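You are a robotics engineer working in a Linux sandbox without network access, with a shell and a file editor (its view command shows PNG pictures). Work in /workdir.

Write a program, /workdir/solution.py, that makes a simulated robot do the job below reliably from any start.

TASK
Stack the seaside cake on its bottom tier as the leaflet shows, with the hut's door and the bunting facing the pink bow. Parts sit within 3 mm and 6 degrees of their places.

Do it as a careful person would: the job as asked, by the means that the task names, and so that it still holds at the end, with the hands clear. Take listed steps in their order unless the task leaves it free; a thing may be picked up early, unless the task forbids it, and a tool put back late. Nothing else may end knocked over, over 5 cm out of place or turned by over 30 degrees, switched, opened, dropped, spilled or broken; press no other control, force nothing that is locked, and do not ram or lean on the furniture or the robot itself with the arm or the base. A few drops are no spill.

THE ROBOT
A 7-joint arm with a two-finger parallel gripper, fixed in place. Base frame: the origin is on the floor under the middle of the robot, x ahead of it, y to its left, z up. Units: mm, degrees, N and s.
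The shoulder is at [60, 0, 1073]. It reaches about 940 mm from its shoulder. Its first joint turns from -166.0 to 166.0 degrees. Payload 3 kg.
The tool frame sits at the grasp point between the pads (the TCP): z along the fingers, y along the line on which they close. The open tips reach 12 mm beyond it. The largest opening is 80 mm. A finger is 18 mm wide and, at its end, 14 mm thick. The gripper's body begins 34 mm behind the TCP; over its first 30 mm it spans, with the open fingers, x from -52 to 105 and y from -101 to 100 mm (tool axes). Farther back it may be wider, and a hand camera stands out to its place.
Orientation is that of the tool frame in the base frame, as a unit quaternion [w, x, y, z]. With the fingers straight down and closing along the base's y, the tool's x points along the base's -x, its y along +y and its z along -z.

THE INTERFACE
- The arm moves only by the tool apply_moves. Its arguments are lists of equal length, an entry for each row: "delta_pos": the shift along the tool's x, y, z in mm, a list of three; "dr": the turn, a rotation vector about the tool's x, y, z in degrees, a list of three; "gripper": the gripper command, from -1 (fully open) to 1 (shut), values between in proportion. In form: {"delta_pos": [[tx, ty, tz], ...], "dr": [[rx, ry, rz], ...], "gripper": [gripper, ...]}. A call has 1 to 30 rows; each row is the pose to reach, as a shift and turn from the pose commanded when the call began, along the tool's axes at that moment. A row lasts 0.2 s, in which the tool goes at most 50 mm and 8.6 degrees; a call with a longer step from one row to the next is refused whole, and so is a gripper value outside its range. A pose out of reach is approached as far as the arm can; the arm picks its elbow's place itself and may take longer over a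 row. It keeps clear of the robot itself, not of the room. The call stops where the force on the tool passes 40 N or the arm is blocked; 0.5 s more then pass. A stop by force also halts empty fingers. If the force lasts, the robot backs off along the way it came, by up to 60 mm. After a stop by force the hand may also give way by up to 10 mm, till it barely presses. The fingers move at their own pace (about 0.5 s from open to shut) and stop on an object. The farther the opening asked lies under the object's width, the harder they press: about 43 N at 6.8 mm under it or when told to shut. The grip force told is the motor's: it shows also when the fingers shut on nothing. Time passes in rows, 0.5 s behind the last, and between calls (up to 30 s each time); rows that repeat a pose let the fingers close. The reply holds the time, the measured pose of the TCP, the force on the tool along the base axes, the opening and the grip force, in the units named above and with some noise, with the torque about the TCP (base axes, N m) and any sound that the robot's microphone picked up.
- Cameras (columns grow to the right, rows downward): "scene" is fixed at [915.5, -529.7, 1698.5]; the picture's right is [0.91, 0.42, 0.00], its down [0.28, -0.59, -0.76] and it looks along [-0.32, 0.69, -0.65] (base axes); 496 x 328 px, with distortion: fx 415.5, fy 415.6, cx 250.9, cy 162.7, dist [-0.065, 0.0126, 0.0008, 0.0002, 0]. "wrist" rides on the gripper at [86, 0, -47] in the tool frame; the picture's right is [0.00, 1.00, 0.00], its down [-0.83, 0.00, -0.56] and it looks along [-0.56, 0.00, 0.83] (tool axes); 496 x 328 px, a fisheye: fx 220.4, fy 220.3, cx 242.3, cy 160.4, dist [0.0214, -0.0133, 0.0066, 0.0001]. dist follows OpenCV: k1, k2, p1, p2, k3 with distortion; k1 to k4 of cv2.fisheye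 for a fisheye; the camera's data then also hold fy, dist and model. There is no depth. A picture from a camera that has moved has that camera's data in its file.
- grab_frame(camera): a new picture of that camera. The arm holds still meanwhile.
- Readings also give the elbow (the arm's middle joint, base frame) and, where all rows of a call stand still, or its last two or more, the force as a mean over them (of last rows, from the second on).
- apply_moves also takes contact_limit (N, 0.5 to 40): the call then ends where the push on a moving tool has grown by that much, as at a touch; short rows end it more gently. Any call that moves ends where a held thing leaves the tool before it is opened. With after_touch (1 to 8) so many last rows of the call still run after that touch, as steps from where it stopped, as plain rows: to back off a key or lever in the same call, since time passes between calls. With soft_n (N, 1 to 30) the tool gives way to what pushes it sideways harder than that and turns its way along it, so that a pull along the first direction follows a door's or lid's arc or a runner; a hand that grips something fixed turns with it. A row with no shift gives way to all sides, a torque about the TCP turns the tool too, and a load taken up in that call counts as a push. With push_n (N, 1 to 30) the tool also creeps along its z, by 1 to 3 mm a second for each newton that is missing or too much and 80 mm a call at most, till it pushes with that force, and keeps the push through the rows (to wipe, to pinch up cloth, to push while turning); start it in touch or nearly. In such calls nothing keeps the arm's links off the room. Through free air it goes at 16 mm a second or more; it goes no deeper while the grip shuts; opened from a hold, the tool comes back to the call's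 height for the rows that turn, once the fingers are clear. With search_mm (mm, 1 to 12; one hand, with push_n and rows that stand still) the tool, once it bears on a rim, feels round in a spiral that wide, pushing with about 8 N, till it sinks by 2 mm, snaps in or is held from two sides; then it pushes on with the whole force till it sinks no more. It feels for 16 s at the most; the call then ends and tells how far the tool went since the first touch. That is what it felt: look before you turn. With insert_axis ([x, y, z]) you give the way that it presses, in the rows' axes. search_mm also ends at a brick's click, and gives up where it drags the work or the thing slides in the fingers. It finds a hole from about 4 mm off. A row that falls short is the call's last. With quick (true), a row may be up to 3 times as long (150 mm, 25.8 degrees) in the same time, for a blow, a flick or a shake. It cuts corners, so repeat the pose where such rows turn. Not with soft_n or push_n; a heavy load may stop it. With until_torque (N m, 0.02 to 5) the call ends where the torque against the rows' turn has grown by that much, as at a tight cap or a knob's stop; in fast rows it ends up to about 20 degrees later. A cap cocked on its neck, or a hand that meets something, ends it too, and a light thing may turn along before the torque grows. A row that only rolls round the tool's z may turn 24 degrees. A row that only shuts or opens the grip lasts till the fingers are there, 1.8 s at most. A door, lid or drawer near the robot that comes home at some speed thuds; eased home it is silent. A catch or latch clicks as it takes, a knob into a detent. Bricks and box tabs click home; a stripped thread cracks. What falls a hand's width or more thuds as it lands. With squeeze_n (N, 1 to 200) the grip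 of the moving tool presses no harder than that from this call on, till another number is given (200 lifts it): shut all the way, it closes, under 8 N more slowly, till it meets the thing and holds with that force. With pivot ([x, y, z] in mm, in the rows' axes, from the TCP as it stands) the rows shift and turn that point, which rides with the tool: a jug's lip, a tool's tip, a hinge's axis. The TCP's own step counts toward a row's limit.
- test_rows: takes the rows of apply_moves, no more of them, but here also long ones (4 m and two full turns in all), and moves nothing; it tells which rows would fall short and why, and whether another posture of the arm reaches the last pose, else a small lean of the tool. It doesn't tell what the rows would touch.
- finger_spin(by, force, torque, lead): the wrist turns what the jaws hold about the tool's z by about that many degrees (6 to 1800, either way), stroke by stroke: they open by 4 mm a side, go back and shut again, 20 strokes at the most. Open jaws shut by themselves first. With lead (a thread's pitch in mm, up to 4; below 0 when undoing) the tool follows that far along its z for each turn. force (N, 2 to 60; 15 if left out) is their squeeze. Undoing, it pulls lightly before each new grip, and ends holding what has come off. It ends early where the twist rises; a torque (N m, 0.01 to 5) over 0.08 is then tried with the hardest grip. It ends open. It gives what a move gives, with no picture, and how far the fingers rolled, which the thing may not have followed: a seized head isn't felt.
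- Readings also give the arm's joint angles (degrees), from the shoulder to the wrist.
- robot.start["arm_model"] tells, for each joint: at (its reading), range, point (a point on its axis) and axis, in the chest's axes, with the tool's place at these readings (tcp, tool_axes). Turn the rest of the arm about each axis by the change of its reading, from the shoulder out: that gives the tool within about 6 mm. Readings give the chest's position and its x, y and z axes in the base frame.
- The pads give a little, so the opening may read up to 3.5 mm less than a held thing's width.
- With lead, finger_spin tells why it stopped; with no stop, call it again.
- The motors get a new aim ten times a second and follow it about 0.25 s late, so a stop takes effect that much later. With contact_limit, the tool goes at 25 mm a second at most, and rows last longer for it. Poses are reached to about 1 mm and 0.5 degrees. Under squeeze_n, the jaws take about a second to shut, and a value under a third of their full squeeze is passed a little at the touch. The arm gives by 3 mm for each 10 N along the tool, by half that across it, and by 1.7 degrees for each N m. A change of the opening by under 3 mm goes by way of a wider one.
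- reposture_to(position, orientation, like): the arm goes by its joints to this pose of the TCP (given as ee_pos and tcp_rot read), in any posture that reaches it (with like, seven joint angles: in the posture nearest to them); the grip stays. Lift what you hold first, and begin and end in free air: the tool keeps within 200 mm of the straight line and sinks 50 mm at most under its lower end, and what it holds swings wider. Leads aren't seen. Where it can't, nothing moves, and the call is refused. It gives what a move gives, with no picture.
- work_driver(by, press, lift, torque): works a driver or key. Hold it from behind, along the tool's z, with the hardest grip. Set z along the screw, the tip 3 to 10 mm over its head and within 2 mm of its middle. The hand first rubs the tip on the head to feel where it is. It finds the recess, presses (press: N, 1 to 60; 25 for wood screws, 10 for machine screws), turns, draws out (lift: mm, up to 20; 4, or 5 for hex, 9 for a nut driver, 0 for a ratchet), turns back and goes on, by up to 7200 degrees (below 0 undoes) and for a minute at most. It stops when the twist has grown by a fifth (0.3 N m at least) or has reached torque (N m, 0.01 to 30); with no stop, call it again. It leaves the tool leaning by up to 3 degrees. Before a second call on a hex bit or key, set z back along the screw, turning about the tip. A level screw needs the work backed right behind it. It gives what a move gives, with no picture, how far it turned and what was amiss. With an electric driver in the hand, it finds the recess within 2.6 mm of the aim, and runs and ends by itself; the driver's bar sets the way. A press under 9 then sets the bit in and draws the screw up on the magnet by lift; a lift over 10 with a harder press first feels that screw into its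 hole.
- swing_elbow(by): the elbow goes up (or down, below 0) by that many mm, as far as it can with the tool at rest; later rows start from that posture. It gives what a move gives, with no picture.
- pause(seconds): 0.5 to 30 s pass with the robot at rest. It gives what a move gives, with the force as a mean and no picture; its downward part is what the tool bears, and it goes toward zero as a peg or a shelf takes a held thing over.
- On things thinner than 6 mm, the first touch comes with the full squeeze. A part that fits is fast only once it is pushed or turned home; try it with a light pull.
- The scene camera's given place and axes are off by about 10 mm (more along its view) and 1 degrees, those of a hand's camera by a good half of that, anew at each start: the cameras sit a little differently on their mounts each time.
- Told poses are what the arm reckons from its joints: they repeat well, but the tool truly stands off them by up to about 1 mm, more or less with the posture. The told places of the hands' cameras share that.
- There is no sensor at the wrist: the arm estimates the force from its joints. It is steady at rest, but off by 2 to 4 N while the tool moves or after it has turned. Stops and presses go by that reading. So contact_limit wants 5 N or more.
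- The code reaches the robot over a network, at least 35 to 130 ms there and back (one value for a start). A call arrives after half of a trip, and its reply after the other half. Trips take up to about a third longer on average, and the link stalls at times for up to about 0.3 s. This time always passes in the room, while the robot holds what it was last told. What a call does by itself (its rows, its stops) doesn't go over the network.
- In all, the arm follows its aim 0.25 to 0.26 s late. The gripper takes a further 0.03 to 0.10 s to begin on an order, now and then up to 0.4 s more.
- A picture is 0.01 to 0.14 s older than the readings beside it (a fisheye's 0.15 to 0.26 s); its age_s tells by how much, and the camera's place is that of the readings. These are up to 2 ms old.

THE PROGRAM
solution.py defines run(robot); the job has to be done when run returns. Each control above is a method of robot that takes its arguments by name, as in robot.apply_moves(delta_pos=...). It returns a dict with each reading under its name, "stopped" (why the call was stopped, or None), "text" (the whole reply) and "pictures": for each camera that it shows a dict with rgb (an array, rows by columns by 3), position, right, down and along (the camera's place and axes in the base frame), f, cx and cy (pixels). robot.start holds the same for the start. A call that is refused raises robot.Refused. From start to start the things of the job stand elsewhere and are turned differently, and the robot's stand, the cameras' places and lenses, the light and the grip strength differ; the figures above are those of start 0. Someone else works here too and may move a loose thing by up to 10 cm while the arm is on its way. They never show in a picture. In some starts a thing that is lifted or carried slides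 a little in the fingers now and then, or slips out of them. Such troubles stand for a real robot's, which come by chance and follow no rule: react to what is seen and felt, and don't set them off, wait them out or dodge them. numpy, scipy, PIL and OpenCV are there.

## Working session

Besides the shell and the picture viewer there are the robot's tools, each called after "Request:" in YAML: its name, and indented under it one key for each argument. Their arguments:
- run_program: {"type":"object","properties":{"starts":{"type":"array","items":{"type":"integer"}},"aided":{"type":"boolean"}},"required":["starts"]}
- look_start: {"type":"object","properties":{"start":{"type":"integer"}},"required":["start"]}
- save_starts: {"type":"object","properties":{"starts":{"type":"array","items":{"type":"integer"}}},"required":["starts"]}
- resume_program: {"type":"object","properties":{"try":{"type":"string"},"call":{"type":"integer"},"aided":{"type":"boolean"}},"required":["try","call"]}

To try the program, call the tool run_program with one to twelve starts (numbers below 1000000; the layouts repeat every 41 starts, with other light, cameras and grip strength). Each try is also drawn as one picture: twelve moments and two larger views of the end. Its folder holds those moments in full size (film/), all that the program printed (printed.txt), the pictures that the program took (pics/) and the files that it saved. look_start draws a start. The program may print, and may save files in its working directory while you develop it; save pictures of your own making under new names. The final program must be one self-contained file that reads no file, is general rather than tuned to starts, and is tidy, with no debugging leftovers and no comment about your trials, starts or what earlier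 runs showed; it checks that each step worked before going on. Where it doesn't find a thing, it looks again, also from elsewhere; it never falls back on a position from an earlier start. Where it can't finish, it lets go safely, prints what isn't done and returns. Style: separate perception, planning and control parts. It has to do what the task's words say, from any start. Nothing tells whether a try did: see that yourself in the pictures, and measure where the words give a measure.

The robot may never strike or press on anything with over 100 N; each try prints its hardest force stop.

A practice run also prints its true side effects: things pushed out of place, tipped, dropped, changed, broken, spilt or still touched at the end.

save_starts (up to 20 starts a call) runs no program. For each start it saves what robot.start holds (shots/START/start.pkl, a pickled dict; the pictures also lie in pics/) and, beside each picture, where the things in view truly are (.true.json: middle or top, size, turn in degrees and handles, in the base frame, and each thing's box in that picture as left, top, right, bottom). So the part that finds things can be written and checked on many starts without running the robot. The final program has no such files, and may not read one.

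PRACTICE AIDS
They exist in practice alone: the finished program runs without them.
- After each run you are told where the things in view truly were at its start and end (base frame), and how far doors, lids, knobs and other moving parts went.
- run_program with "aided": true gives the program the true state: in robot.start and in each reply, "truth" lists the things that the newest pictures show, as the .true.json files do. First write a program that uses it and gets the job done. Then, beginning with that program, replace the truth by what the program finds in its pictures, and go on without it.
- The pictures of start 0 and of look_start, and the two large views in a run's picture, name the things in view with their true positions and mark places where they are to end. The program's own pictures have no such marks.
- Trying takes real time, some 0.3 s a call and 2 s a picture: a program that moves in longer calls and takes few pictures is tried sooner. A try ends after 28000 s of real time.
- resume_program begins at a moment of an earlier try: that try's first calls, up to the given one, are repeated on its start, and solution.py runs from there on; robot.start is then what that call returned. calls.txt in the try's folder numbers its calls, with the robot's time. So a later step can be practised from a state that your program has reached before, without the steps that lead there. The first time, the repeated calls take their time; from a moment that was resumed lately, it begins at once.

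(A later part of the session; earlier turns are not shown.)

```bash
cd /workdir; cat src/f_plan.py
```

```text
# ----------------------------------------------------------------------------
# Planning: postures, clearance, routes and grasps
# ----------------------------------------------------------------------------

class Kinematics:
    """The arm's joints as the robot describes them; works on stacks of postures."""

    def __init__(self, start):
        model = start["arm_model"]
        chest = shift(*start["chest position"])
        chest[:3, :3] = np.array(start["chest axes"]).T
        self.zero = np.array(model["at"])
        self.low, self.high = np.array(model["range"]).T + [[10], [-10]]
        self.low[3:6], self.high[4] = (42, -110, 12), 110  # no stretched elbow, no straight or flipped wrist
        self.points = carry(chest, np.array(model["point"]))
        self.axes = unit(np.array(model["axis"]) @ chest[:3, :3].T)
        tool = shift(*model["tcp"])
        tool[:3, :3] = Rotation.from_matrix(np.array(model["tool_axes"]).T).as_matrix()
        self.tool = chest @ tool
        self.shoulder = self.points[0]

    def forward(self, joints):
        """Tool poses, and a point on each joint's axis and that axis."""
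        count = len(joints)
        rot, pos = np.tile(np.eye(3), (count, 1, 1)), np.zeros((count, 3))
        points, axes = np.empty((count, 7, 3)), np.empty((count, 7, 3))
        angles = np.radians(joints - self.zero)[:, :, None, None]
        for i, (point, axis) in enumerate(zip(self.points, self.axes)):
            points[:, i], axes[:, i] = rot @ point + pos, rot @ axis
            cross = np.cross(np.eye(3), axis)
            rot = rot @ (np.eye(3) + np.sin(angles[:, i]) * cross + (1 - np.cos(angles[:, i])) * cross @ cross)
            pos = points[:, i] - rot @ point
        links = np.tile(np.eye(4), (count, 1, 1))
        links[:, :3, :3], links[:, :3, 3] = rot, pos
        return links @ self.tool, points, axes

    def _first_guess(self, poses):
        joints = np.tile([0.0, 15, 0, 95, 0, 70, 0], (len(poses), 1))
        joints[:, 0] = heading((poses[:, :3, 3] - 200 * poses[:, :3, 2] - self.shoulder).T)
        across = np.einsum("nij,ni->jn", self.forward(joints)[0][:, :3, :3], poses[:, :3, 0])
        joints[:, 6] = heading(across)
        return joints

    def solve(self, poses, seeds=None):
        """Postures with the elbow up (or near the seeds), and how many degrees each has to spare."""
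        joints = self._first_guess(poses) if seeds is None else np.array(seeds, float)
        free, busy = [0, 1, 3, 4, 5, 6], np.arange(len(poses))
        for _ in range(30):
            tools, points, axes = self.forward(joints[busy])
            turns = Rotation.from_matrix(poses[busy, :3, :3] @ np.swapaxes(tools[:, :3, :3], 1, 2)).as_rotvec()
            misses = np.c_[(poses[busy, :3, 3] - tools[:, :3, 3]) / 300, turns]
            slopes = np.concatenate([np.cross(axes, tools[:, None, :3, 3] - points) / 300, axes], -1)[:, free]
            steps = np.linalg.solve(slopes @ np.swapaxes(slopes, 1, 2) + 1e-3 * np.eye(6), slopes @ misses[..., None])
            steps = np.degrees(steps[..., 0])
            joints[np.ix_(busy, free)] += steps / np.maximum(1, np.abs(steps).max(1, keepdims=True) / 20)
            joints[:, 3] = np.maximum(joints[:, 3], self.low[3] - 8)
            busy = busy[np.abs(misses).max(1) > 1e-4]
            if not len(busy):
                break
        if seeds is None:
            middle = (self.low[6] + self.high[6]) / 2
            joints[:, 6] = middle + wrap(joints[:, 6] - middle)
        spare = np.minimum(joints - self.low, self.high - joints).min(1)
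        spare[busy] = -90
        return joints, spare


def shell(step, *clouds):
    """Points some step apart on the convex hull of the clouds, its corners among them."""
    hull = ConvexHull(np.vstack(clouds))
    faces = hull.points[hull.simplices]
    count = int(2 * np.ptp(hull.points, axis=0).max() / step)
    shares = np.array([(i, j, count - i - j) for i in range(count + 1) for j in range(count + 1 - i)]) / count
    points = (shares @ faces).reshape(-1, 3)
    points = points[np.argsort(-np.linalg.norm(points - points.mean(0), axis=1))]
    return points[np.unique(points // step, axis=0, return_index=True)[1]]


# The hand in the tool's frame: body, box on its back, camera, the camera's stalk, handle and wrist.
HAND_POINTS = np.vstack([
    shell(7, box((-21, 21), (-99, 99), (-34,)), box((-23, 23), (-102, 102), (-44,)), box((-32, 32), (-104, 104), (-100,))),
    shell(7, box((-52, -28), (-17, 17), (-84, -45))), shell(7, box((72, 108), (-16, 16), (-88, -46))),
    shell(9, box((28,), (-7, 7), (-100, -82)), box((75,), (-7, 7), (-84, -66))),
    shell(12, box((-37, 37), (-90, 0), (-152, -108)), box((-10, 10), (104,), (-128, -100))),
    shell(12, circle(47, (0, 0, -102)), circle(47, (0, 0, -160)), circle(54, (0, 0, -175)), circle(54, (0, 0, -290)))])
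FINGER_POINTS = np.vstack([shell(4, box((-9, 9), (0, 14), (-8, 12))),
                           shell(4, box((-9, 9), (6, 15), (-8,)), box((-11, 11), (12, 27), (-34, -25)))])
# The forearm from the wrist's middle, with z along it and y along the wrist's hinge.
FOREARM_POINTS = shell(14, sphere(58, (0, 0, 0)), sphere(54, (0, 80, 0)), sphere(62, (0, 0, -250)), sphere(62, (0, 0, -340)))
MAST = np.array([-135.0, 175.0])  # the robot's own camera mast


def finger_points(opening):
    one = FINGER_POINTS + Y * opening / 2
    return np.vstack([one, one * (1, -1, 1)])


def jaw_room(width):
    """How far the jaws open to come round a part of this width."""
    return min(width + 20, 80)


class Relief:
    """How high the table and the things on it reach, over a grid round the robot."""
    CELL, CELLS = 2.0, 1200

    def __init__(self, table, things):
        self.table, self.heights = table, np.full((self.CELLS, self.CELLS), table, np.float32)
        self._grown = {}
        for thing in things:
            for solid in thing.kind.shape.solids:
                self._add(solid, thing.pose)

    def _cells(self, points):
        return np.clip(np.rint(points[..., :2] / self.CELL).astype(int) + self.CELLS // 2, 0, self.CELLS - 1)

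    def _add(self, solid, pose):
        cells = self._cells(carry(pose, solid.corners))
        window = tuple(slice(max(low - 1, 0), min(high + 2, self.CELLS)) for low, high in zip(cells.min(0), cells.max(0)))
        places = (np.moveaxis(np.mgrid[window], 0, -1) - self.CELLS // 2) * self.CELL
        planes = solid.planes @ inverse(pose)
        rise = np.where(np.abs(planes[:, 2]) < 1e-4, 1e-4, planes[:, 2])
        levels = -(places @ planes[:, :2].T + planes[:, 3] - 1.0) / rise
        top, bottom = levels[..., rise > 0].min(-1), levels[..., rise < 0].max(-1)
        self.heights[window] = np.maximum(self.heights[window], np.where(top > bottom, top - 1.0, 0))

    def gaps(self, points, around=0.0):
        """How far the points are above all that stands within a distance of them."""
        if around not in self._grown:
            size = 2 * round(around / self.CELL) + 1
            self._grown[around] = cv2.dilate(self.heights, cv2.getStructuringElement(cv2.MORPH_ELLIPSE, (size, size)))
        cells = self._cells(points)
        return points[..., 2] - self._grown[around][cells[..., 0], cells[..., 1]]


@dataclass(eq=False)
class Seat:
    """A part's place in the cake, given in the frame of the base that bears it."""
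    kind: Kind
    tier: Thing
    base: Thing
    local: np.ndarray
    filled: Thing = None

    @property
    def depth(self):
        return self.kind.peg

    @property
    def pose(self):
        return nearest_turn(self.base.pose, self.tier.pose, self.base.kind.period) @ self.local

    def poses(self):
        return [self.pose @ turn(Z, angle) for angle in np.arange(0, 360, self.kind.period)]

    def holds(self, thing):
        off = difference(self.pose, nearest_turn(thing.pose, self.pose, self.kind.period))
        any_turn = self.kind in (BALL, PILLAR)
        return np.linalg.norm(off[:3]) < 4 and np.linalg.norm(off[3:5]) < 6 and (any_turn or abs(off[5]) < 5)


@dataclass(eq=False)
class Rest:
    """A place where a part can be left for a while, and how deep it sinks in there."""
    kind: Kind
    pose: np.ndarray
    depth: float
    base = None

    def poses(self):
        return [self.pose]


def recipe(scene):
    """The leaflet's places, in the order of its steps."""
    bases = [scene.tier, *scene.all(PLATE), *scene.all(TOP_TIER)]
    return [Seat(kind, scene.tier, base, local) for base in bases for kind, local in base.kind.sockets]


def crowding(relief, shoulder, point):
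    """How hard it is to work at a point: for what stands round it, and for its distance."""
    around = np.vstack([circle(radius, point) for radius in (30, 60, 90, 120)])
    heights = np.minimum(point[2] - relief.gaps(around) - relief.table, 100)
    return heights.mean() + max(0, np.linalg.norm((point - shoulder)[:2]) - 680) / 5


def free_spots(scene, thing, shoulder):
    """Places on the table with room for the thing, the easiest first."""
    relief, ticks = scene.relief(thing), np.arange(-600, 601, 40)
    spots = box(ticks, ticks, (0,)) + scene.tier.pose[:3, 3]
    edge = 100 if thing.kind in (PILLAR, TOP_TIER, PLATE) else 70
    spots = spots[(scene.beyond_table(spots) < -edge) & (relief.gaps(spots, thing.kind.shape.radius + 15) > -3)]
    return np.array(sorted(spots, key=lambda spot: crowding(relief, shoulder, spot))[:60])


def upright_rests(scene, thing, spots):
    """Groups of rests, a group for each place, where the part can stand: on the table or in a pillar's hole."""
    kind, places = thing.kind, []
    if kind in (PLATE, TOP_TIER):
        places = [(shift(*spot), 0) for spot in spots[spread_out(spots[:30], 6)]]
    elif kind in (HUT, BALL):
        relief, holes = scene.relief(thing), [scene.tier.pose @ shift(x, y, TIER_TOP - kind.peg) for x, y in PILLAR_HOLES]
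        places = [(hole, kind.peg) for hole in holes if relief.gaps(hole[:3, 3], 20) > -kind.peg - 3]
    return [[Rest(kind, pose @ turn(Z, angle), depth) for angle in ALL_ROUND] for pose, depth in places]


def lying_rests(thing, spots):
    """Rests at which the part lies on the table, on the side that is lowest now."""
    flat = swing(thing.pose[:3, :3] @ nearest_rest(thing.kind, thing.pose), Z) @ shift(*-thing.middle) @ thing.pose
    flat = shift(z=-carry(flat, thing.kind.shape.corners)[:, 2].min()) @ flat
    return [Rest(thing.kind, shift(*spot) @ turn(Z, angle) @ flat, 0) for spot in spots for angle in range(0, 360, 30)]


def holds_from_above(thing, table):
    """The thing's grips that keep the hand above it and off the table, each with its whole cost; cheapest first."""
    kind = thing.kind
    spin = turn(Z, heading(thing.pose[2, :2]) if kind in ROUND and thing.tilt > 3 else 0)
    if kind is BALL:
        spin = spin @ shift(z=BALL_MIDDLE) @ turn(Y, thing.tilt) @ shift(z=-BALL_MIDDLE)
    holds = spin @ np.array([grip.pose for grip in kind.grips])
    tools, leans = thing.pose @ holds, angle_between(holds[:, :3, 2], -Z)
    askew = np.abs(holds[:, 2, 1]) * (kind is BALL)  # a finger would near the ball's stick
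    costs = [grip.cost for grip in kind.grips] + leans / 10 + 20 * np.abs(tools[:, 2, 1]) + 10 * askew
    usable = (tools[:, 2, 2] < -0.3) & (askew < 0.6) & (carry(tools, HAND_POINTS[::9])[..., 2].min(1) > table + 5)
    return [Grip(holds[i], kind.grips[i].width, costs[i]) for i in np.argsort(costs) if usable[i]]


class Planner:
    APPROACH = 70.0

    def __init__(self, start):
        self.kinematics = Kinematics(start)

    def clear(self, joints, relief, opening, margin, load=None):
        """Which postures keep the hand, its load and the forearm a margin away from everything."""
        tools, points, axes = self.kinematics.forward(joints)
        forearms = np.tile(np.eye(4), (len(joints), 1, 1))
        forearms[:, :3] = np.stack([np.cross(axes[:, 5], axes[:, 4]), axes[:, 5], axes[:, 4], points[:, 4]], -1)
        free = np.ones(len(joints), bool)
        for body in (carry(tools, HAND_POINTS[::40]), np.linspace(points[:, 3], points[:, 4], 8, axis=1)):
            free &= np.linalg.norm(body[..., :2] - MAST, axis=-1).min(1) > 90
        checks = [(tools, finger_points(opening), margin / 2 if margin < 20 else margin), (tools, HAND_POINTS, margin),
                  (forearms, FOREARM_POINTS, max(margin, 12))] + ([] if load is None else [(tools, load, margin)])
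        for stride in (9, 1):
            for frames, body, room in checks:
                gaps = relief.gaps(carry(frames[free], body[::stride]), max(room, 4))
                free[free] = gaps.min(1, initial=np.inf) > room
        return free

    def rate(self, poses, relief, opening, moves=()):
        """A cost for working at each pose (infinite where it can't be done), and the postures.

        moves: pairs of a motion in the base frame and one in the tool's that must be possible from there too.
        """
        joints, spare = self.kinematics.solve(poses)
        costs = np.zeros(len(poses))
        for before, after in [(np.eye(4), np.eye(4)), *moves]:
            live = np.flatnonzero(spare > 0)
            if len(live):
                moved, left = self.kinematics.solve(before @ poses[live] @ after, joints[live])
                spare[live] = np.where(self.clear(moved, relief, opening, 4), np.minimum(spare[live], left), -90)
        live = np.flatnonzero(spare > 0)
        for margin in (8, 14):
            costs[live] += 1.5 * ~self.clear(joints[live], relief, opening, margin)
        return np.where(spare > 0, costs + np.maximum(0, 20 - spare) / 8, np.inf), joints

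    def viewpoint(self, poses, costs, relief):
        """The cheapest of these poses that is in reach and in free air, or None."""
        joints, spare = self.kinematics.solve(poses)
        costs = np.where((spare > 3) & self.clear(joints, relief, 80, 24), costs, np.inf)
        return poses[costs.argmin()] if np.isfinite(costs.min()) else None

    def overview(self, azimuth, reach, height, lean, relief):
        """A pose near the wished one, which is given by its azimuth, distance and height from the shoulder."""
        changes = box(range(-12, 13, 4), (0, 60, 120), (0, 60, 120))
        poses = [tool_pose(self.kinematics.shoulder + out * turn(Z, aside)[:3, 0] + up * Z, aside, lean)
                 for aside, out, up in changes + (azimuth, reach, height)]
        return self.viewpoint(np.array(poses), np.abs(changes) @ (1 / 4, 1 / 50, 1 / 50), relief)

    def close_view(self, mount, target, wish, relief, screens):
        """A pose from which the camera has a clear sight of the target, near a wished (azimuth, lean, distance)."""
        changes = box(range(-60, 61, 12), range(-24, 25, 12), (0, 40, 90, 160))
        poses = np.array([tool_pose((0, 0, 0), azimuth, lean) for azimuth, lean, _ in changes + wish])
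        cameras, distances = poses @ mount, changes[:, 2:] + wish[2]
        eyes = target - distances * cameras[:, :3, 2]
        poses[:, :3, 3] = eyes - cameras[:, :3, 3]
        hidden = np.mean([screens.gaps(np.linspace(target, eyes, 30)[3:], room).min(0) < 0 for room in (4, 16)], 0)
        return self.viewpoint(poses, np.abs(changes) @ (1 / 12, 1 / 12, 1 / 40) + 6 * hidden, relief)

    def placings(self, holds, seats, relief, width):
        """For each hold (the tool's pose in the part's frame): the least cost of seating it, the seat and the pose."""
        kind = seats[0].kind
        options = [(seat, pose) for seat in seats for pose in seat.poses()]
        tools = shift(z=min(seats[0].depth, 1)) @ np.array([pose for _, pose in options])[None] @ holds[:, None]
        moves = [(np.eye(4), shift(z=-45)), (shift(z=seats[0].depth + 30), np.eye(4))]
        if kind is PLATE and seats[0].base:
            moves += [(seats[0].pose @ turn(Z, angle) @ inverse(seats[0].pose), np.eye(4)) for angle in (-45, 45)]
        costs = self.rate(tools.reshape(-1, 4, 4), relief, width + 10, moves)[0].reshape(len(holds), -1)
        if seats[0].base:
            costs -= [np.linalg.norm(pose[:3, 3] - self.kinematics.shoulder) / 30 for _, pose in options]
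        if kind is ARCH:  # it looks alike from behind, but keeps its front if it can
            costs[:, 1:] += 30
        return [(row.min(), *options[row.argmin()]) for row in costs]

    def takings(self, grips, poses, relief):
        """The cost of taking a part with each grip (columns) from each of the poses (rows)."""
        costs, widths = np.zeros((len(poses), len(grips))), np.array([grip.width for grip in grips])
        moves = [(np.eye(4), shift(z=-self.APPROACH)), (shift(z=45), np.eye(4))]
        for width in set(widths):
            tools = np.array(poses)[:, None] @ np.array([grip.pose for grip in grips if grip.width == width])
            rated = self.rate(tools.reshape(-1, 4, 4), relief, jaw_room(width), moves)[0]
            costs[:, widths == width] = rated.reshape(len(poses), -1)
        return costs + [grip.cost for grip in grips]

    def grasps(self, thing, relief):
        """The grips with which the thing can be taken, cheapest first."""
        grips = holds_from_above(thing, relief.table)
        costs = self.takings(grips, [thing.pose], relief)[0]
        return [Grip(grips[i].pose, grips[i].width, costs[i]) for i in np.argsort(costs) if np.isfinite(costs[i])]

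    def grasp_for(self, grips, seats, relief):
        """The best of the grips that also serves to seat the part, or None."""
        size = max(2, 600 // sum(len(seat.poses()) for seat in seats))
        for batch in (grips[first:first + size] for first in range(0, len(grips), size)):
            rated = self.placings(np.array([grip.pose for grip in batch]), seats, relief, max(grip.width for grip in batch))
            totals = [grip.cost + cost for grip, (cost, _, _) in zip(batch, rated)]
            if np.isfinite(min(totals)):
                return batch[np.argmin(totals)]
        return None

    def transfer(self, scene, thing, seats):
        """A grip for the thing (or None), and the groups of places to try with it, one after another.

        Where no grip serves for the seats, it serves for a rest from which they are one or two more grips away.
        """
        kind, relief = thing.kind, scene.relief(thing)
        grips, spots = self.grasps(thing, relief), free_spots(scene, thing, self.kinematics.shoulder)
        back = [Rest(kind, thing.pose, max(0, -relief.gaps(carry(thing.pose, kind.shape.corners)).min()))]
        stands = upright_rests(scene, thing, spots)
        lying = self._handiest(lying_rests(thing, spots), relief) if grips and thing.tilt > 45 else []
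        goals = []
        for group in [seats, *stands, *lying] if grips else []:
            grip = self.grasp_for(grips, group, relief)
            if grip or group in stands:
                onward = group is seats or self._leads_to(goals, group[0], relief)
                if grip and onward:
                    return grip, [group, back, *stands, *lying]
                goals += [group] * onward
            goals = goals or [seats]
        return None, []

    def _handiest(self, rests, relief):
        """Those lying rests, each as a group, from which the part can best be taken so as to stand it up."""
        probes = holds_from_above(Thing(rests[0].kind, rests[0].pose), relief.table)[:32:4]
        costs = self.takings(probes, [rest.pose for rest in rests], relief).min(1)
        return [[rests[i]] for i in np.argsort(costs, kind="stable")[:60] if np.isfinite(costs[i])]

    def _leads_to(self, goals, rest, relief):
        grips = self.grasps(Thing(rest.kind, rest.pose), relief)
        return any(self.grasp_for(grips, goal, relief) for goal in goals)

    def rake(self, scene, thing):
        """The start and end of a stroke of the shut fingers that shoves a thing into the open, or None."""
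        others, everything = scene.relief(thing), scene.relief()
        points, strokes = carry(thing.pose, thing.kind.shape.skin), []
        floor = points[:, 2].min()
        rolls = thing.kind in ROUND and thing.tilt > 45
        for angle, length, height in itertools.product(ALL_ROUND, (45, 75, 105), (4, 30, 68)):
            way, across = turn(Z, angle)[:3, :2].T
            met = points[(np.abs((points - thing.middle) @ across) < 14) & (points[:, 2] > floor + height)]
            passed = np.linspace(points, points + length * way, 8)
            free = others.gaps(passed[1:]).min() > min(others.gaps(points).min(), 0) - 3
            if len(met) > 3 and free and scene.beyond_table(passed[-1]).max() < -40:
                behind = thing.middle + way * (((met - thing.middle) @ way).min() - 22)
                cost = crowding(others, self.kinematics.shoulder, thing.middle + length * way) + height / 10 + length / 30
                cost += 8 * rolls * abs(thing.pose[:3, 2] @ across)
                strokes.append((cost, np.r_[behind[:2], floor + height + 12], (length + 8) * way))
        for _, behind, stroke in sorted(strokes, key=lambda entry: entry[0]):
            tools = np.array([tool_pose(behind + abs(lean) / 12 * Z, azimuth, lean)
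                              for azimuth in ALL_ROUND for lean in (0, -20, 20, -40, 40)])
            tools = tools[np.isfinite(self.rate(tools, everything, 0, [(shift(z=45), np.eye(4))])[0])]
            if len(tools):
                moves = [(shift(*stroke * share), np.eye(4)) for share in (0.25, 0.5, 0.75, 1)]
                costs = self.rate(tools, others, 0, moves)[0] + angle_between(tools[:, :3, 2], -Z) / 10
                if np.isfinite(costs.min()):
                    return tools[costs.argmin()], shift(*stroke) @ tools[costs.argmin()]
        return None

    def route(self, start, goal, relief, opening, load=None):
        """Postures from start to goal that rise as far as is needed to pass over things; None if there is no way."""
        ends = [self._exits(joints, relief, opening, load) for joints in (start, goal)]
        pairs = sorted(itertools.product(*ends), key=lambda pair: pair[0][0] + pair[1][0])
        for (_, first), (_, second) in pairs:
            middle = self._between(first, second)
            if self.clear(middle, relief, opening, 20, load).all():
                return np.vstack([self._between(start, first), middle[1:], self._between(second, goal)[1:]])
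        return None

    def _exits(self, joints, relief, opening, load):
        """Postures in free air above a posture, each with its distance."""
        tool = self.kinematics.forward(joints[None])[0][0]
        inwards = unit((self.kinematics.shoulder - tool[:3, 3]) * (1, 1, 0))
        offsets = [rise * (Z + pull * inwards) for rise in (0, 25, 50, 80, 120, 170, 230, 300) for pull in (0, 0.3, 0.8)]
        offsets = np.unique(offsets, axis=0)
        raised, spare = self.kinematics.solve(np.array([shift(*offset) @ tool for offset in offsets]),
                                              np.tile(joints, (len(offsets), 1)))
        usable = (spare > min(0, spare[np.argmin(offsets[:, 2])]) - 4) & self.clear(raised, relief, opening, 20, load)
        return [(np.linalg.norm(offset), posture) for offset, posture in zip(offsets[usable], raised[usable])
                if not offset[:2].any() or self.clear(self._between(joints, posture)[1:], relief, opening, 8, load).all()]

    def _between(self, start, goal):
        """Postures along a straight way of the joints, some 20 mm or 4 degrees of the tool apart."""
        tools = self.kinematics.forward(np.linspace(start, goal, 9))[0]
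        steps = np.array([difference(a, b) for a, b in zip(tools, tools[1:])])
        longest = max(np.linalg.norm(steps[:, :3], axis=1).max() / 22, np.linalg.norm(steps[:, 3:], axis=1).max() / 4)
        return np.linspace(start, goal, int(np.ceil(8 * longest - 0.01)) + 1)
```

```bash
cd /workdir; cat src/g_arm.py src/h_job.py
```

```text
# ----------------------------------------------------------------------------
# Control: the arm and its gripper
# ----------------------------------------------------------------------------

class Setback(Exception):
    """A step did not work; it may be tried again after a new look."""


class Arm:
    """Sends absolute poses as rows, and keeps track of the pose that the robot was last told."""
    ROWS, WIDEST, SQUEEZE = 30, 80.0, 20.0

    def __init__(self, robot):
        self.robot, self.reading = robot, robot.start
        self.aim, self.asked_opening = self.pose, self.WIDEST

    @property
    def pose(self):
        w, *vector = self.reading["tcp_rot"]
        pose = shift(*self.reading["ee_pos"])
        pose[:3, :3] = Rotation.from_quat([*vector, w]).as_matrix()
        return pose

    @property
    def joints(self):
        return np.array(self.reading["joint angles"], float)

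    @property
    def opening(self):
        return self.reading["gripper_width"]

    @property
    def stopped(self):
        return self.reading["stopped"]

    @property
    def empty(self):
        return self.opening < 1

    def follow(self, poses, **options):
        """Runs through the poses, a row each; tells whether it got to the end."""
        for first in range(0, len(poses), self.ROWS):
            chunk = poses[first:first + self.ROWS]
            rows = np.array([difference(self.aim, pose) for pose in chunk])
            self.reading = self.robot.apply_moves(
                delta_pos=rows[:, :3].tolist(), dr=rows[:, 3:].tolist(),
                gripper=[1 - 2 * self.asked_opening / self.WIDEST] * len(rows), **options)
            cut_short = self.stopped or any("out of reach" in key for key in self.reading)
            self.aim = self.pose if cut_short else chunk[-1]
            if cut_short:
                return False
        return True

    def slide(self, target, step=20.0, settle=0, **options):
        """Moves in a straight line, by so many mm a row, and rests there for some rows."""
        way = difference(self.aim, target)
        count = int(max(np.linalg.norm(way[:3]) / step, np.linalg.norm(way[3:]) / min(8, step))) + 1
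        return self.follow([self.aim @ nudge(way * k / count) for k in range(1, count + 1)] + [target] * settle, **options)

    def take_posture(self, target, joints):
        """Goes to the pose in the posture nearest to these joints; tells whether it is there."""
        x, y, z, w = Rotation.from_matrix(target[:3, :3]).as_quat()
        try:
            self.reading = self.robot.reposture_to(position=target[:3, 3].tolist(), orientation=[w, x, y, z],
                                                   like=joints.tolist())
        except self.robot.Refused:
            pass
        there = np.abs(difference(self.pose, target)).max() < 4
        self.aim = target if there else self.pose
        return there

    def line_up(self, target, point, tolerance):
        """Hops on the spot until a point that rides with the tool is level with where the target puts it."""
        wanted, slips = carry(target, point[None])[0], []
        for _ in range(7):
            aim = shift(*-np.mean(slips, axis=0)) @ target if slips else target
            if not self.follow([shift(z=3) @ aim, aim, aim]):
                return False
            reached = carry(self.pose, point[None])[0]
            if np.linalg.norm((reached - wanted)[:2]) < tolerance:
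                break
            slips.append((reached - carry(aim, point[None])[0]) * (1, 1, 0))
        return True

    def press(self, depth, force):
        """Goes straight down, by this depth at most, until it meets the force; tells whether it met it."""
        top = self.aim
        if self.slide(shift(z=-depth) @ top, 2, contact_limit=force):
            return False
        self.aim = shift(z=self.pose[2, 3] - top[2, 3]) @ top
        return True

    def set_jaws(self, opening):
        self.asked_opening = min(opening, self.WIDEST)
        self.follow([self.aim] * (2 if opening else 5), squeeze_n=self.SQUEEZE)

    def picture(self):
        return self.robot.grab_frame(camera="wrist")["pictures"]["wrist"]


# ----------------------------------------------------------------------------
# Control: travelling and looking
# ----------------------------------------------------------------------------

class Pilot:
    """Takes the hand, and what it holds, from place to place, and keeps the scene up to date."""
    STOCK = [TOP_TIER, FOAM, RACK, PILLAR, PILLAR, PILLAR, PILLAR, PLATE, LEAFLET, ARCH, HUT, BALL]
    # Overviews: azimuth from the tier's, distance and height from the shoulder, and lean.
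    SWEEPS = [[(-28, 420, 60, 0), (0, 420, 70, 12), (28, 420, 60, -8)],
              [(42, 600, 10, -6), (14, 640, 20, -6), (-14, 640, 20, -6), (-42, 600, 10, -6)],
              [(-45, 480, -90, 0), (-22, 480, -90, 0), (0, 400, -60, -10), (22, 480, -90, 0), (45, 480, -90, 0)]]
    # Looks at the tier that tell how the camera sits: azimuth from the tier's, lean, distance.
    GAUGING = [(95, 0, 200), (45, -24, 230), (0, 18, 220), (-45, -24, 280), (-95, 0, 200)]

    def __init__(self, robot):
        self.arm, self.planner, self.optics = Arm(robot), Planner(robot.start), Optics()
        self.shoulder = self.planner.kinematics.shoulder
        self.first_view = View(robot.start["pictures"]["wrist"], self.arm.pose, self.arm.opening, self.optics)
        self.scene, self.held, self.in_hand = None, None, None

    def azimuth(self, point):
        return heading(point - self.shoulder)

    def relief(self):
        """What the hand must stay above; until the table has been seen, that is all below the shoulder."""
        if self.scene is None or any(thing.pose is None for thing in self.scene.all(LEAFLET)):
            return Relief(self.shoulder[2] - 60, [])
        return self.scene.relief(self.held)

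    def check_hold(self):
        """Keeps a held part's pose up to date, and notices when it has left the fingers."""
        if self.held:
            self.held.pose = self.arm.pose @ self.in_hand
            if self.arm.empty:
                lost, self.held = self.held, None
                lost.pose = None
                raise Setback(f"the {lost.kind.name} slipped out of the fingers")

    def slide(self, target, step, settle=0, **options):
        arrived = self.arm.slide(target, step, settle, **options)
        self.check_hold()
        if not arrived:
            raise Setback(f"the arm was stopped: {self.arm.stopped}")

    def travel(self, target):
        arm, kinematics = self.arm, self.planner.kinematics
        (start,), _ = kinematics.solve(arm.aim[None], arm.joints[None])
        (goal,), _ = kinematics.solve(target[None])
        load = carry(self.in_hand, self.held.kind.shape.skin) if self.held else None
        way = self.planner.route(start, goal, self.relief(), arm.opening, load)
        if way is None:
            raise Setback("there is no clear way for the arm")
        arm.follow([*kinematics.forward(way)[0][2:-1:2], target])
        self.check_hold()
        arrived = not arm.stopped and arm.take_posture(target, goal)
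        self.check_hold()
        if not arrived:
            raise Setback(f"the arm didn't arrive: {arm.stopped}")

    def snap(self):
        self.slide(self.arm.aim, 1)
        return View(self.arm.picture(), self.arm.pose, self.arm.opening, self.optics)

    def visit(self, poses):
        """A view from each of the poses that there is, beginning at the nearer end."""
        poses, views = [pose for pose in poses if pose is not None], []
        ways = [np.linalg.norm(difference(self.arm.aim, pose) * (1, 1, 1, 5, 5, 5)) for pose in poses]
        for pose in poses if ways[:1] <= ways[-1:] else poses[::-1]:
            self.travel(pose)
            views.append(self.snap())
        return views

    def overviews(self, azimuth, stations):
        relief = self.relief()
        return self.visit([self.planner.overview(azimuth + aside, *rest, relief) for aside, *rest in stations])

    def close_views(self, target, wishes, ignoring=None):
        mount, relief = inverse(self.first_view.tool) @ self.first_view.pose, self.relief()
        sight = relief if ignoring is None else self.scene.relief(ignoring)
        azimuth = self.azimuth(target)
        return self.visit([self.planner.close_view(mount, target, (azimuth + aside, *rest), relief, sight)
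                           for aside, *rest in wishes])

    def first_sight_of_tier(self):
        pose, start = tier_from_holes(self.first_view), self.azimuth(self.arm.aim[:3, 3])
        for aside, reach in itertools.product((0, 40, -40, 80, -80), (420, 560)):
            if pose is None:
                pose = next(map(tier_from_holes, self.overviews(start + aside, [(0, reach, 60, 0)])), None)
        if pose is None:
            raise Setback("the bottom tier is nowhere to be seen")
        return pose

    def gauge(self, views):
        """Learns the camera's seat and colour cast from views of the bare tier; returns the tier's pose."""
        pairs = [(view, pose) for view in views if (pose := tier_from_holes(view)) is not None]
        if len(pairs) < 3:
            raise Setback("the bottom tier wasn't seen well enough")
        views, sightings = zip(*pairs)
        self.optics.cast = colour_cast(views, sightings)
        pose, scatter = calibrate(views, sightings)
        if scatter > 1:
            raise Setback("the views of the bottom tier disagree")
        return tier_front(views, pose)

    def survey(self):
        """Finds the tier, the table and everything on it, and gauges the camera."""
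        self.scene = None
        views = self.overviews(self.azimuth(self.first_sight_of_tier()[:3, 3]), self.SWEEPS[0])
        tier = self.gauge(views)
        scene = self.scene = Scene(tier, table_outline(views, tier))
        scene.things += [Thing(kind) for kind in self.STOCK]
        self.find_missing(views, needed=[LEAFLET])
        close = self.close_views(tier[:3, 3] + TIER_TOP * Z, self.GAUGING)
        better = self.gauge(close + views)
        scene.table = better[2, 3]
        for thing in scene.present():
            thing.pose = shift(*(better - tier)[:3, 3]) @ thing.pose
        scene.tier.pose = better
        for thing in scene.present(scene.tier):
            thing.pose = scene.refined(thing, views + close, thing.pose)
            if scene.support(thing, views + close) < 0.65:
                scene.locate(thing, views + close)
        self.find_missing(views + close)

    def find_missing(self, views=(), needed=PARTS):
        """Looks in the views for things whose place isn't known, and from elsewhere for those of the needed kinds."""
        scene, sweeps = self.scene, iter(self.SWEEPS)
        while True:
            for thing in scene.things:
                if thing.pose is None and views:
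                    scene.locate(thing, views)
            missing = [thing.kind.name for thing in scene.things if thing.pose is None and thing.kind in needed]
            if not missing:
                return
            stations = next(sweeps, None)
            if stations is None:
                raise Setback(f"the {missing[0]} is nowhere to be seen")
            views = self.overviews(self.azimuth(scene.tier.middle), stations)

    def watch(self, things, views):
        """Looks anew for those of the things that the views show to have been moved."""
        moved = [thing for thing in things if thing.pose is not None and self.scene.gone_from(thing, views)]
        for thing in moved:
            thing.pose = None
        if moved:
            self.find_missing(views)
            raise Setback(f"the {moved[0].kind.name} isn't where it was")

    def inspect(self, thing, loose):
        """Measures a thing's pose from two sides, with an eye on the other loose things."""
        views = self.close_views(thing.middle, [(aside, 0, 150 + thing.kind.shape.radius) for aside in (45, -45)], thing)
        self.watch(loose, views)
        if not views or not self.scene.locate(thing, views):
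            thing.pose = None
            raise Setback(f"the {thing.kind.name} isn't where it was")


# ----------------------------------------------------------------------------
# Control: the job
# ----------------------------------------------------------------------------

class Builder:
    ROUNDS, PATIENCE = 40, 5
    # Sideways offsets in the tool's axes for one try after another at a close fit.
    PECKS = [(0, 0), (0, 0), (0.8, 0), (-0.8, 0), (0, 0.7), (0, -0.7), (1.6, 0), (-1.6, 0),
             (0.9, 0.9), (-0.9, -0.9), (0.9, -0.9), (-0.9, 0.9), (2.4, 0), (-2.4, 0)]

    def __init__(self, robot):
        self.pilot = Pilot(robot)
        self.arm, self.planner = self.pilot.arm, self.pilot.planner
        self.seats, self.places = [], []

    @property
    def scene(self):
        return self.pilot.scene

    def loose(self):
        placed = [seat.filled for seat in self.seats]
        return [thing for thing in self.scene.things if thing.kind not in (TIER, LEAFLET) and thing not in placed]

    def build(self):
        """Works through the leaflet; returns the names of the parts that aren't in their places."""
        setbacks, unsure = Counter(), False
        for _ in range(self.ROUNDS):
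            try:
                if not self.seats:
                    self.pilot.survey()
                    self.seats = recipe(self.scene)
                elif unsure or not self.open_seats():
                    self.review()
                    if not self.open_seats():
                        break
                else:
                    self.fill(self.open_seats())
                unsure = False
            except Setback as setback:
                print(f"Setback: {setback}.")
                setbacks[str(setback)] += 1
                unsure = not unsure
                if setbacks[str(setback)] == self.PATIENCE:
                    break
        self.stand_down()
        return [seat.kind.name for seat in self.seats if not seat.filled] if self.seats else ["whole cake"]

    def open_seats(self):
        """The seats of the leaflet's first step that isn't done."""
        seats = [seat for seat in self.seats if not seat.filled]
        return [seat for seat in seats if seat.kind is seats[0].kind]

    def review(self):
        """Looks the cake over from two sides; what no longer seems to sit in its place counts as loose again."""
        pilot, scene = self.pilot, self.scene
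        filled = [seat for seat in self.seats if seat.filled]
        if not pilot.held:
            self.arm.set_jaws(self.arm.WIDEST)
        height = max([TIER_TOP] + [seat.pose[2, 3] - scene.table for seat in filled])
        views = pilot.close_views(scene.tier.pose[:3, 3] + height * Z, [(aside, 6, 300) for aside in (40, -40)])
        if scene.in_doubt(scene.tier, views) and not scene.follow_tier([seat.filled for seat in filled], views):
            raise Setback("the bottom tier isn't where it was")
        for seat in filled:
            if scene.in_doubt(seat.filled, views):
                print(f"The {seat.kind.name} seems to have left its place.")
                seat.filled = None
        pilot.find_missing(views, needed=())

    def stand_down(self):
        """Puts down what is still held and takes the hand well clear."""
        pilot, arm = self.pilot, self.arm
        with suppress(Setback):
            if pilot.held:
                any(map(self.place, self.places[1:]))
        with suppress(Setback):
            if pilot.held:
                arm.press(arm.aim[2, 3] - self.scene.table, 8)
                self.let_go()
            if self.scene:
                pilot.overviews(pilot.azimuth(self.scene.tier.middle), [(-30, 380, 110, 0)])

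    def fill(self, seats):
        """Brings a part to one of these seats, or to a rest if it has to be gripped anew first."""
        pilot, scene, kind = self.pilot, self.scene, seats[0].kind
        if not pilot.held:
            self.arm.set_jaws(self.arm.WIDEST)
            pilot.find_missing()
            thing = min((thing for thing in self.loose() if thing.kind is kind),
                        key=lambda thing: np.linalg.norm(thing.middle - pilot.shoulder))
            pilot.inspect(thing, self.loose())
            for seat in seats:
                if seat.holds(thing):
                    seat.filled = thing
                    return
            grip, self.places = self.planner.transfer(scene, thing, seats)
            if grip is None:
                return self.rake(thing)
            self.pick(thing, grip)
        if not any(map(self.place, self.places)):
            raise Setback(f"the {kind.name} can't be put down as it is held")

    def rake(self, thing):
        """Shoves a part that can't be gripped where it is into the open."""
        pilot, arm = self.pilot, self.arm
        stroke = self.planner.rake(self.scene, thing)
        if stroke is None:
            raise Setback(f"there is no way to take hold of the {thing.kind.name}")
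        start, end = stroke
        arm.set_jaws(0)
        pilot.travel(shift(z=45) @ start)
        pilot.slide(start, 5, contact_limit=8)
        arm.slide(end, 4, contact_limit=9)
        arm.slide(shift(*6 * unit((start - end)[:3, 3])) @ arm.aim, 4)
        thing.pose = shift(*(arm.aim - start)[:2, 3]) @ thing.pose
        pilot.slide(shift(z=45) @ arm.aim, 8)

    def pick(self, thing, grip):
        pilot, arm, scene = self.pilot, self.arm, self.scene
        pilot.travel(thing.pose @ grip.pose @ shift(z=-Planner.APPROACH))
        arm.set_jaws(jaw_room(grip.width))
        views = [pilot.snap()]
        pilot.watch(self.loose(), views)
        pose = scene.fitted(thing, views, (1, 1, 0.3, 0.3, 0.3, 0.5))
        if scene.support(thing, views, pose) < 0.45 or np.linalg.norm((pose - thing.pose)[:3, 3]) > 3:
            raise Setback(f"the {thing.kind.name} isn't where it was")
        thing.pose, above = pose, arm.aim
        planned = pose @ grip.pose
        try:
            pilot.slide(planned, 5, 1, contact_limit=8)
            if thing.kind is ARCH and thing.tilt > 45 and arm.press(8, 6):  # so thin that the tips must graze the table
                pilot.slide(shift(z=1) @ arm.aim, 1)
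            arm.set_jaws(0)
            if arm.empty or abs(arm.opening - grip.width) > 5:
                raise Setback(f"the fingers didn't close on the {thing.kind.name}")
        except Setback:
            arm.set_jaws(jaw_room(grip.width))
            arm.slide(above, 12)
            raise
        pilot.held = thing
        pilot.in_hand = nudge(difference(arm.pose, planned) * (1, 0, 1, 0, 1, 0)) @ inverse(grip.pose)
        pilot.slide(shift(z=40) @ arm.aim, 8)

    def sight(self, seat):
        """Measures the held part and its base in one picture."""
        pilot, scene, thing = self.pilot, self.scene, self.pilot.held
        views = [pilot.snap()]
        tool = views[0].tool
        near = scene.fitted(thing, views, (0.6, 0.8, 0.4, 1, 1, 1.5), frame=tool)
        far = scene.fitted(thing, views, (5, 1, 5, 2, 6, 4), frame=tool, blurs=(12, 8, 5, 3, 2, 1.5, 1, 0.7))
        slid = scene.support(thing, views, far) > scene.support(thing, views, near) + 0.08
        thing.pose = far if slid else near
        pilot.in_hand = inverse(tool) @ thing.pose
        if seat.base and thing.kind is not PLATE:
            pose = scene.fitted(seat.base, views, (1, 1, 0.05, 0.02, 0.02, 0.5))
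            if scene.support(seat.base, views, pose) < 0.35:
                raise Setback(f"the {seat.base.kind.name} isn't where it was")
            seat.base.pose = pose

    def feel_for_pegs(self, goal):
        """Turns the plate's goal so that its hidden pegs meet the pillars.

        Half a scallop from the right turn the pegs land on the pillars' rims; farther off they pass them by.
        """
        def lands(angle):
            tool = goal @ turn(Z, angle * PLATE.period) @ inverse(self.pilot.in_hand)
            self.pilot.slide(shift(z=PLATE.peg + 6) @ tool, 6)
            landed = self.arm.press(PLATE.peg + 3, 6)
            self.pilot.slide(shift(z=PLATE.peg + 6) @ tool, 6)
            return landed

        scallops = {(True, True): 0, (True, False): -1, (False, True): 1, (False, False): 2}[lands(-0.5), lands(0.5)]
        if scallops and not lands(1.5 * np.sign(scallops)):
            raise Setback("the plate's pegs weren't felt on the pillars")
        return goal @ turn(Z, scallops * PLATE.period)

    def place(self, seats):
        """Lowers the held part into one of the seats and lets go; tells whether that could be done."""
        pilot, arm, thing = self.pilot, self.arm, self.pilot.held
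        kind = thing.kind
        (cost, seat, goal), = self.planner.placings(inverse(pilot.in_hand)[None], seats, pilot.relief(), arm.opening)
        if not np.isfinite(cost):
            return False
        spin, depth = inverse(seat.pose) @ goal, seat.depth

        def tool_for(height, aside=(0, 0)):
            tool = shift(z=depth + height) @ seat.pose @ spin @ inverse(pilot.in_hand)
            return shift(*(aside[0] * np.cross(tool[:3, 1], -Z) + aside[1] * tool[:3, 1])) @ tool

        pilot.travel(tool_for(28))
        self.sight(seat)
        for attempt, peck in enumerate(self.PECKS):
            pilot.slide(tool_for(10, (0, 8 * (kind is ARCH))), 6)
            self.sight(seat)
            if kind is PLATE and seat.base and attempt == 0:
                spin = inverse(seat.pose) @ self.feel_for_pegs(seat.pose @ spin)
            pilot.slide(tool_for(7, peck), 5)
            arm.line_up(tool_for(3, peck), pilot.in_hand[:3, 3], 0.3 if depth else 2)
            pilot.check_hold()
            arm.press(depth + 8, 12 if depth and kind is not ARCH else 8)
            pilot.check_hold()
            if thing.pose[2, 3] - seat.pose[2, 3] < (2.5 if depth else 5):
                if kind is ARCH and seat.base:
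                    self.lean_inwards(seat)
                self.let_go()
                if seat.base:
                    self.confirm(thing, seat, seat.pose @ spin)
                return True
            pilot.slide(shift(z=seat.pose[2, 3] + depth + 8 - thing.pose[2, 3]) @ arm.aim, 5)
        return False

    def lean_inwards(self, seat):
        """The arch tips to one side in its holes; this picks the side that is towards the cake's middle."""
        aside = (inverse(seat.pose) @ seat.tier.pose)[1, 3]
        lean = turn(X, np.clip(-2 * aside, -ARCH_PLAY / 2, ARCH_PLAY / 2))
        self.pilot.slide(seat.pose @ lean @ inverse(seat.pose) @ self.arm.aim, 2)

    def let_go(self):
        self.arm.set_jaws(self.arm.opening + 12)
        self.pilot.held = None
        self.pilot.slide(self.arm.aim @ shift(z=-50), 8)

    def confirm(self, thing, seat, expected):
        """Looks whether the part that was let go sits in its seat."""
        views = [self.pilot.snap()]
        if thing.kind is ARCH:
            expected = self.scene.leant(thing, views, expected)
        tilt = 1 if thing.kind is ARCH else 0.05
        thing.pose = self.scene.fitted(thing, views, (1, 1, 0.05, tilt, 0.05, 2), expected, frame=seat.pose)
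        if self.scene.support(thing, views) < 0.45 or not seat.holds(thing):
            raise Setback(f"the {thing.kind.name} doesn't sit in its place")
        seat.filled = thing


def run(robot):
    undone = Builder(robot).build()
    print(f"Not done: {', '.join(undone)}." if undone else "The cake is stacked.")
```

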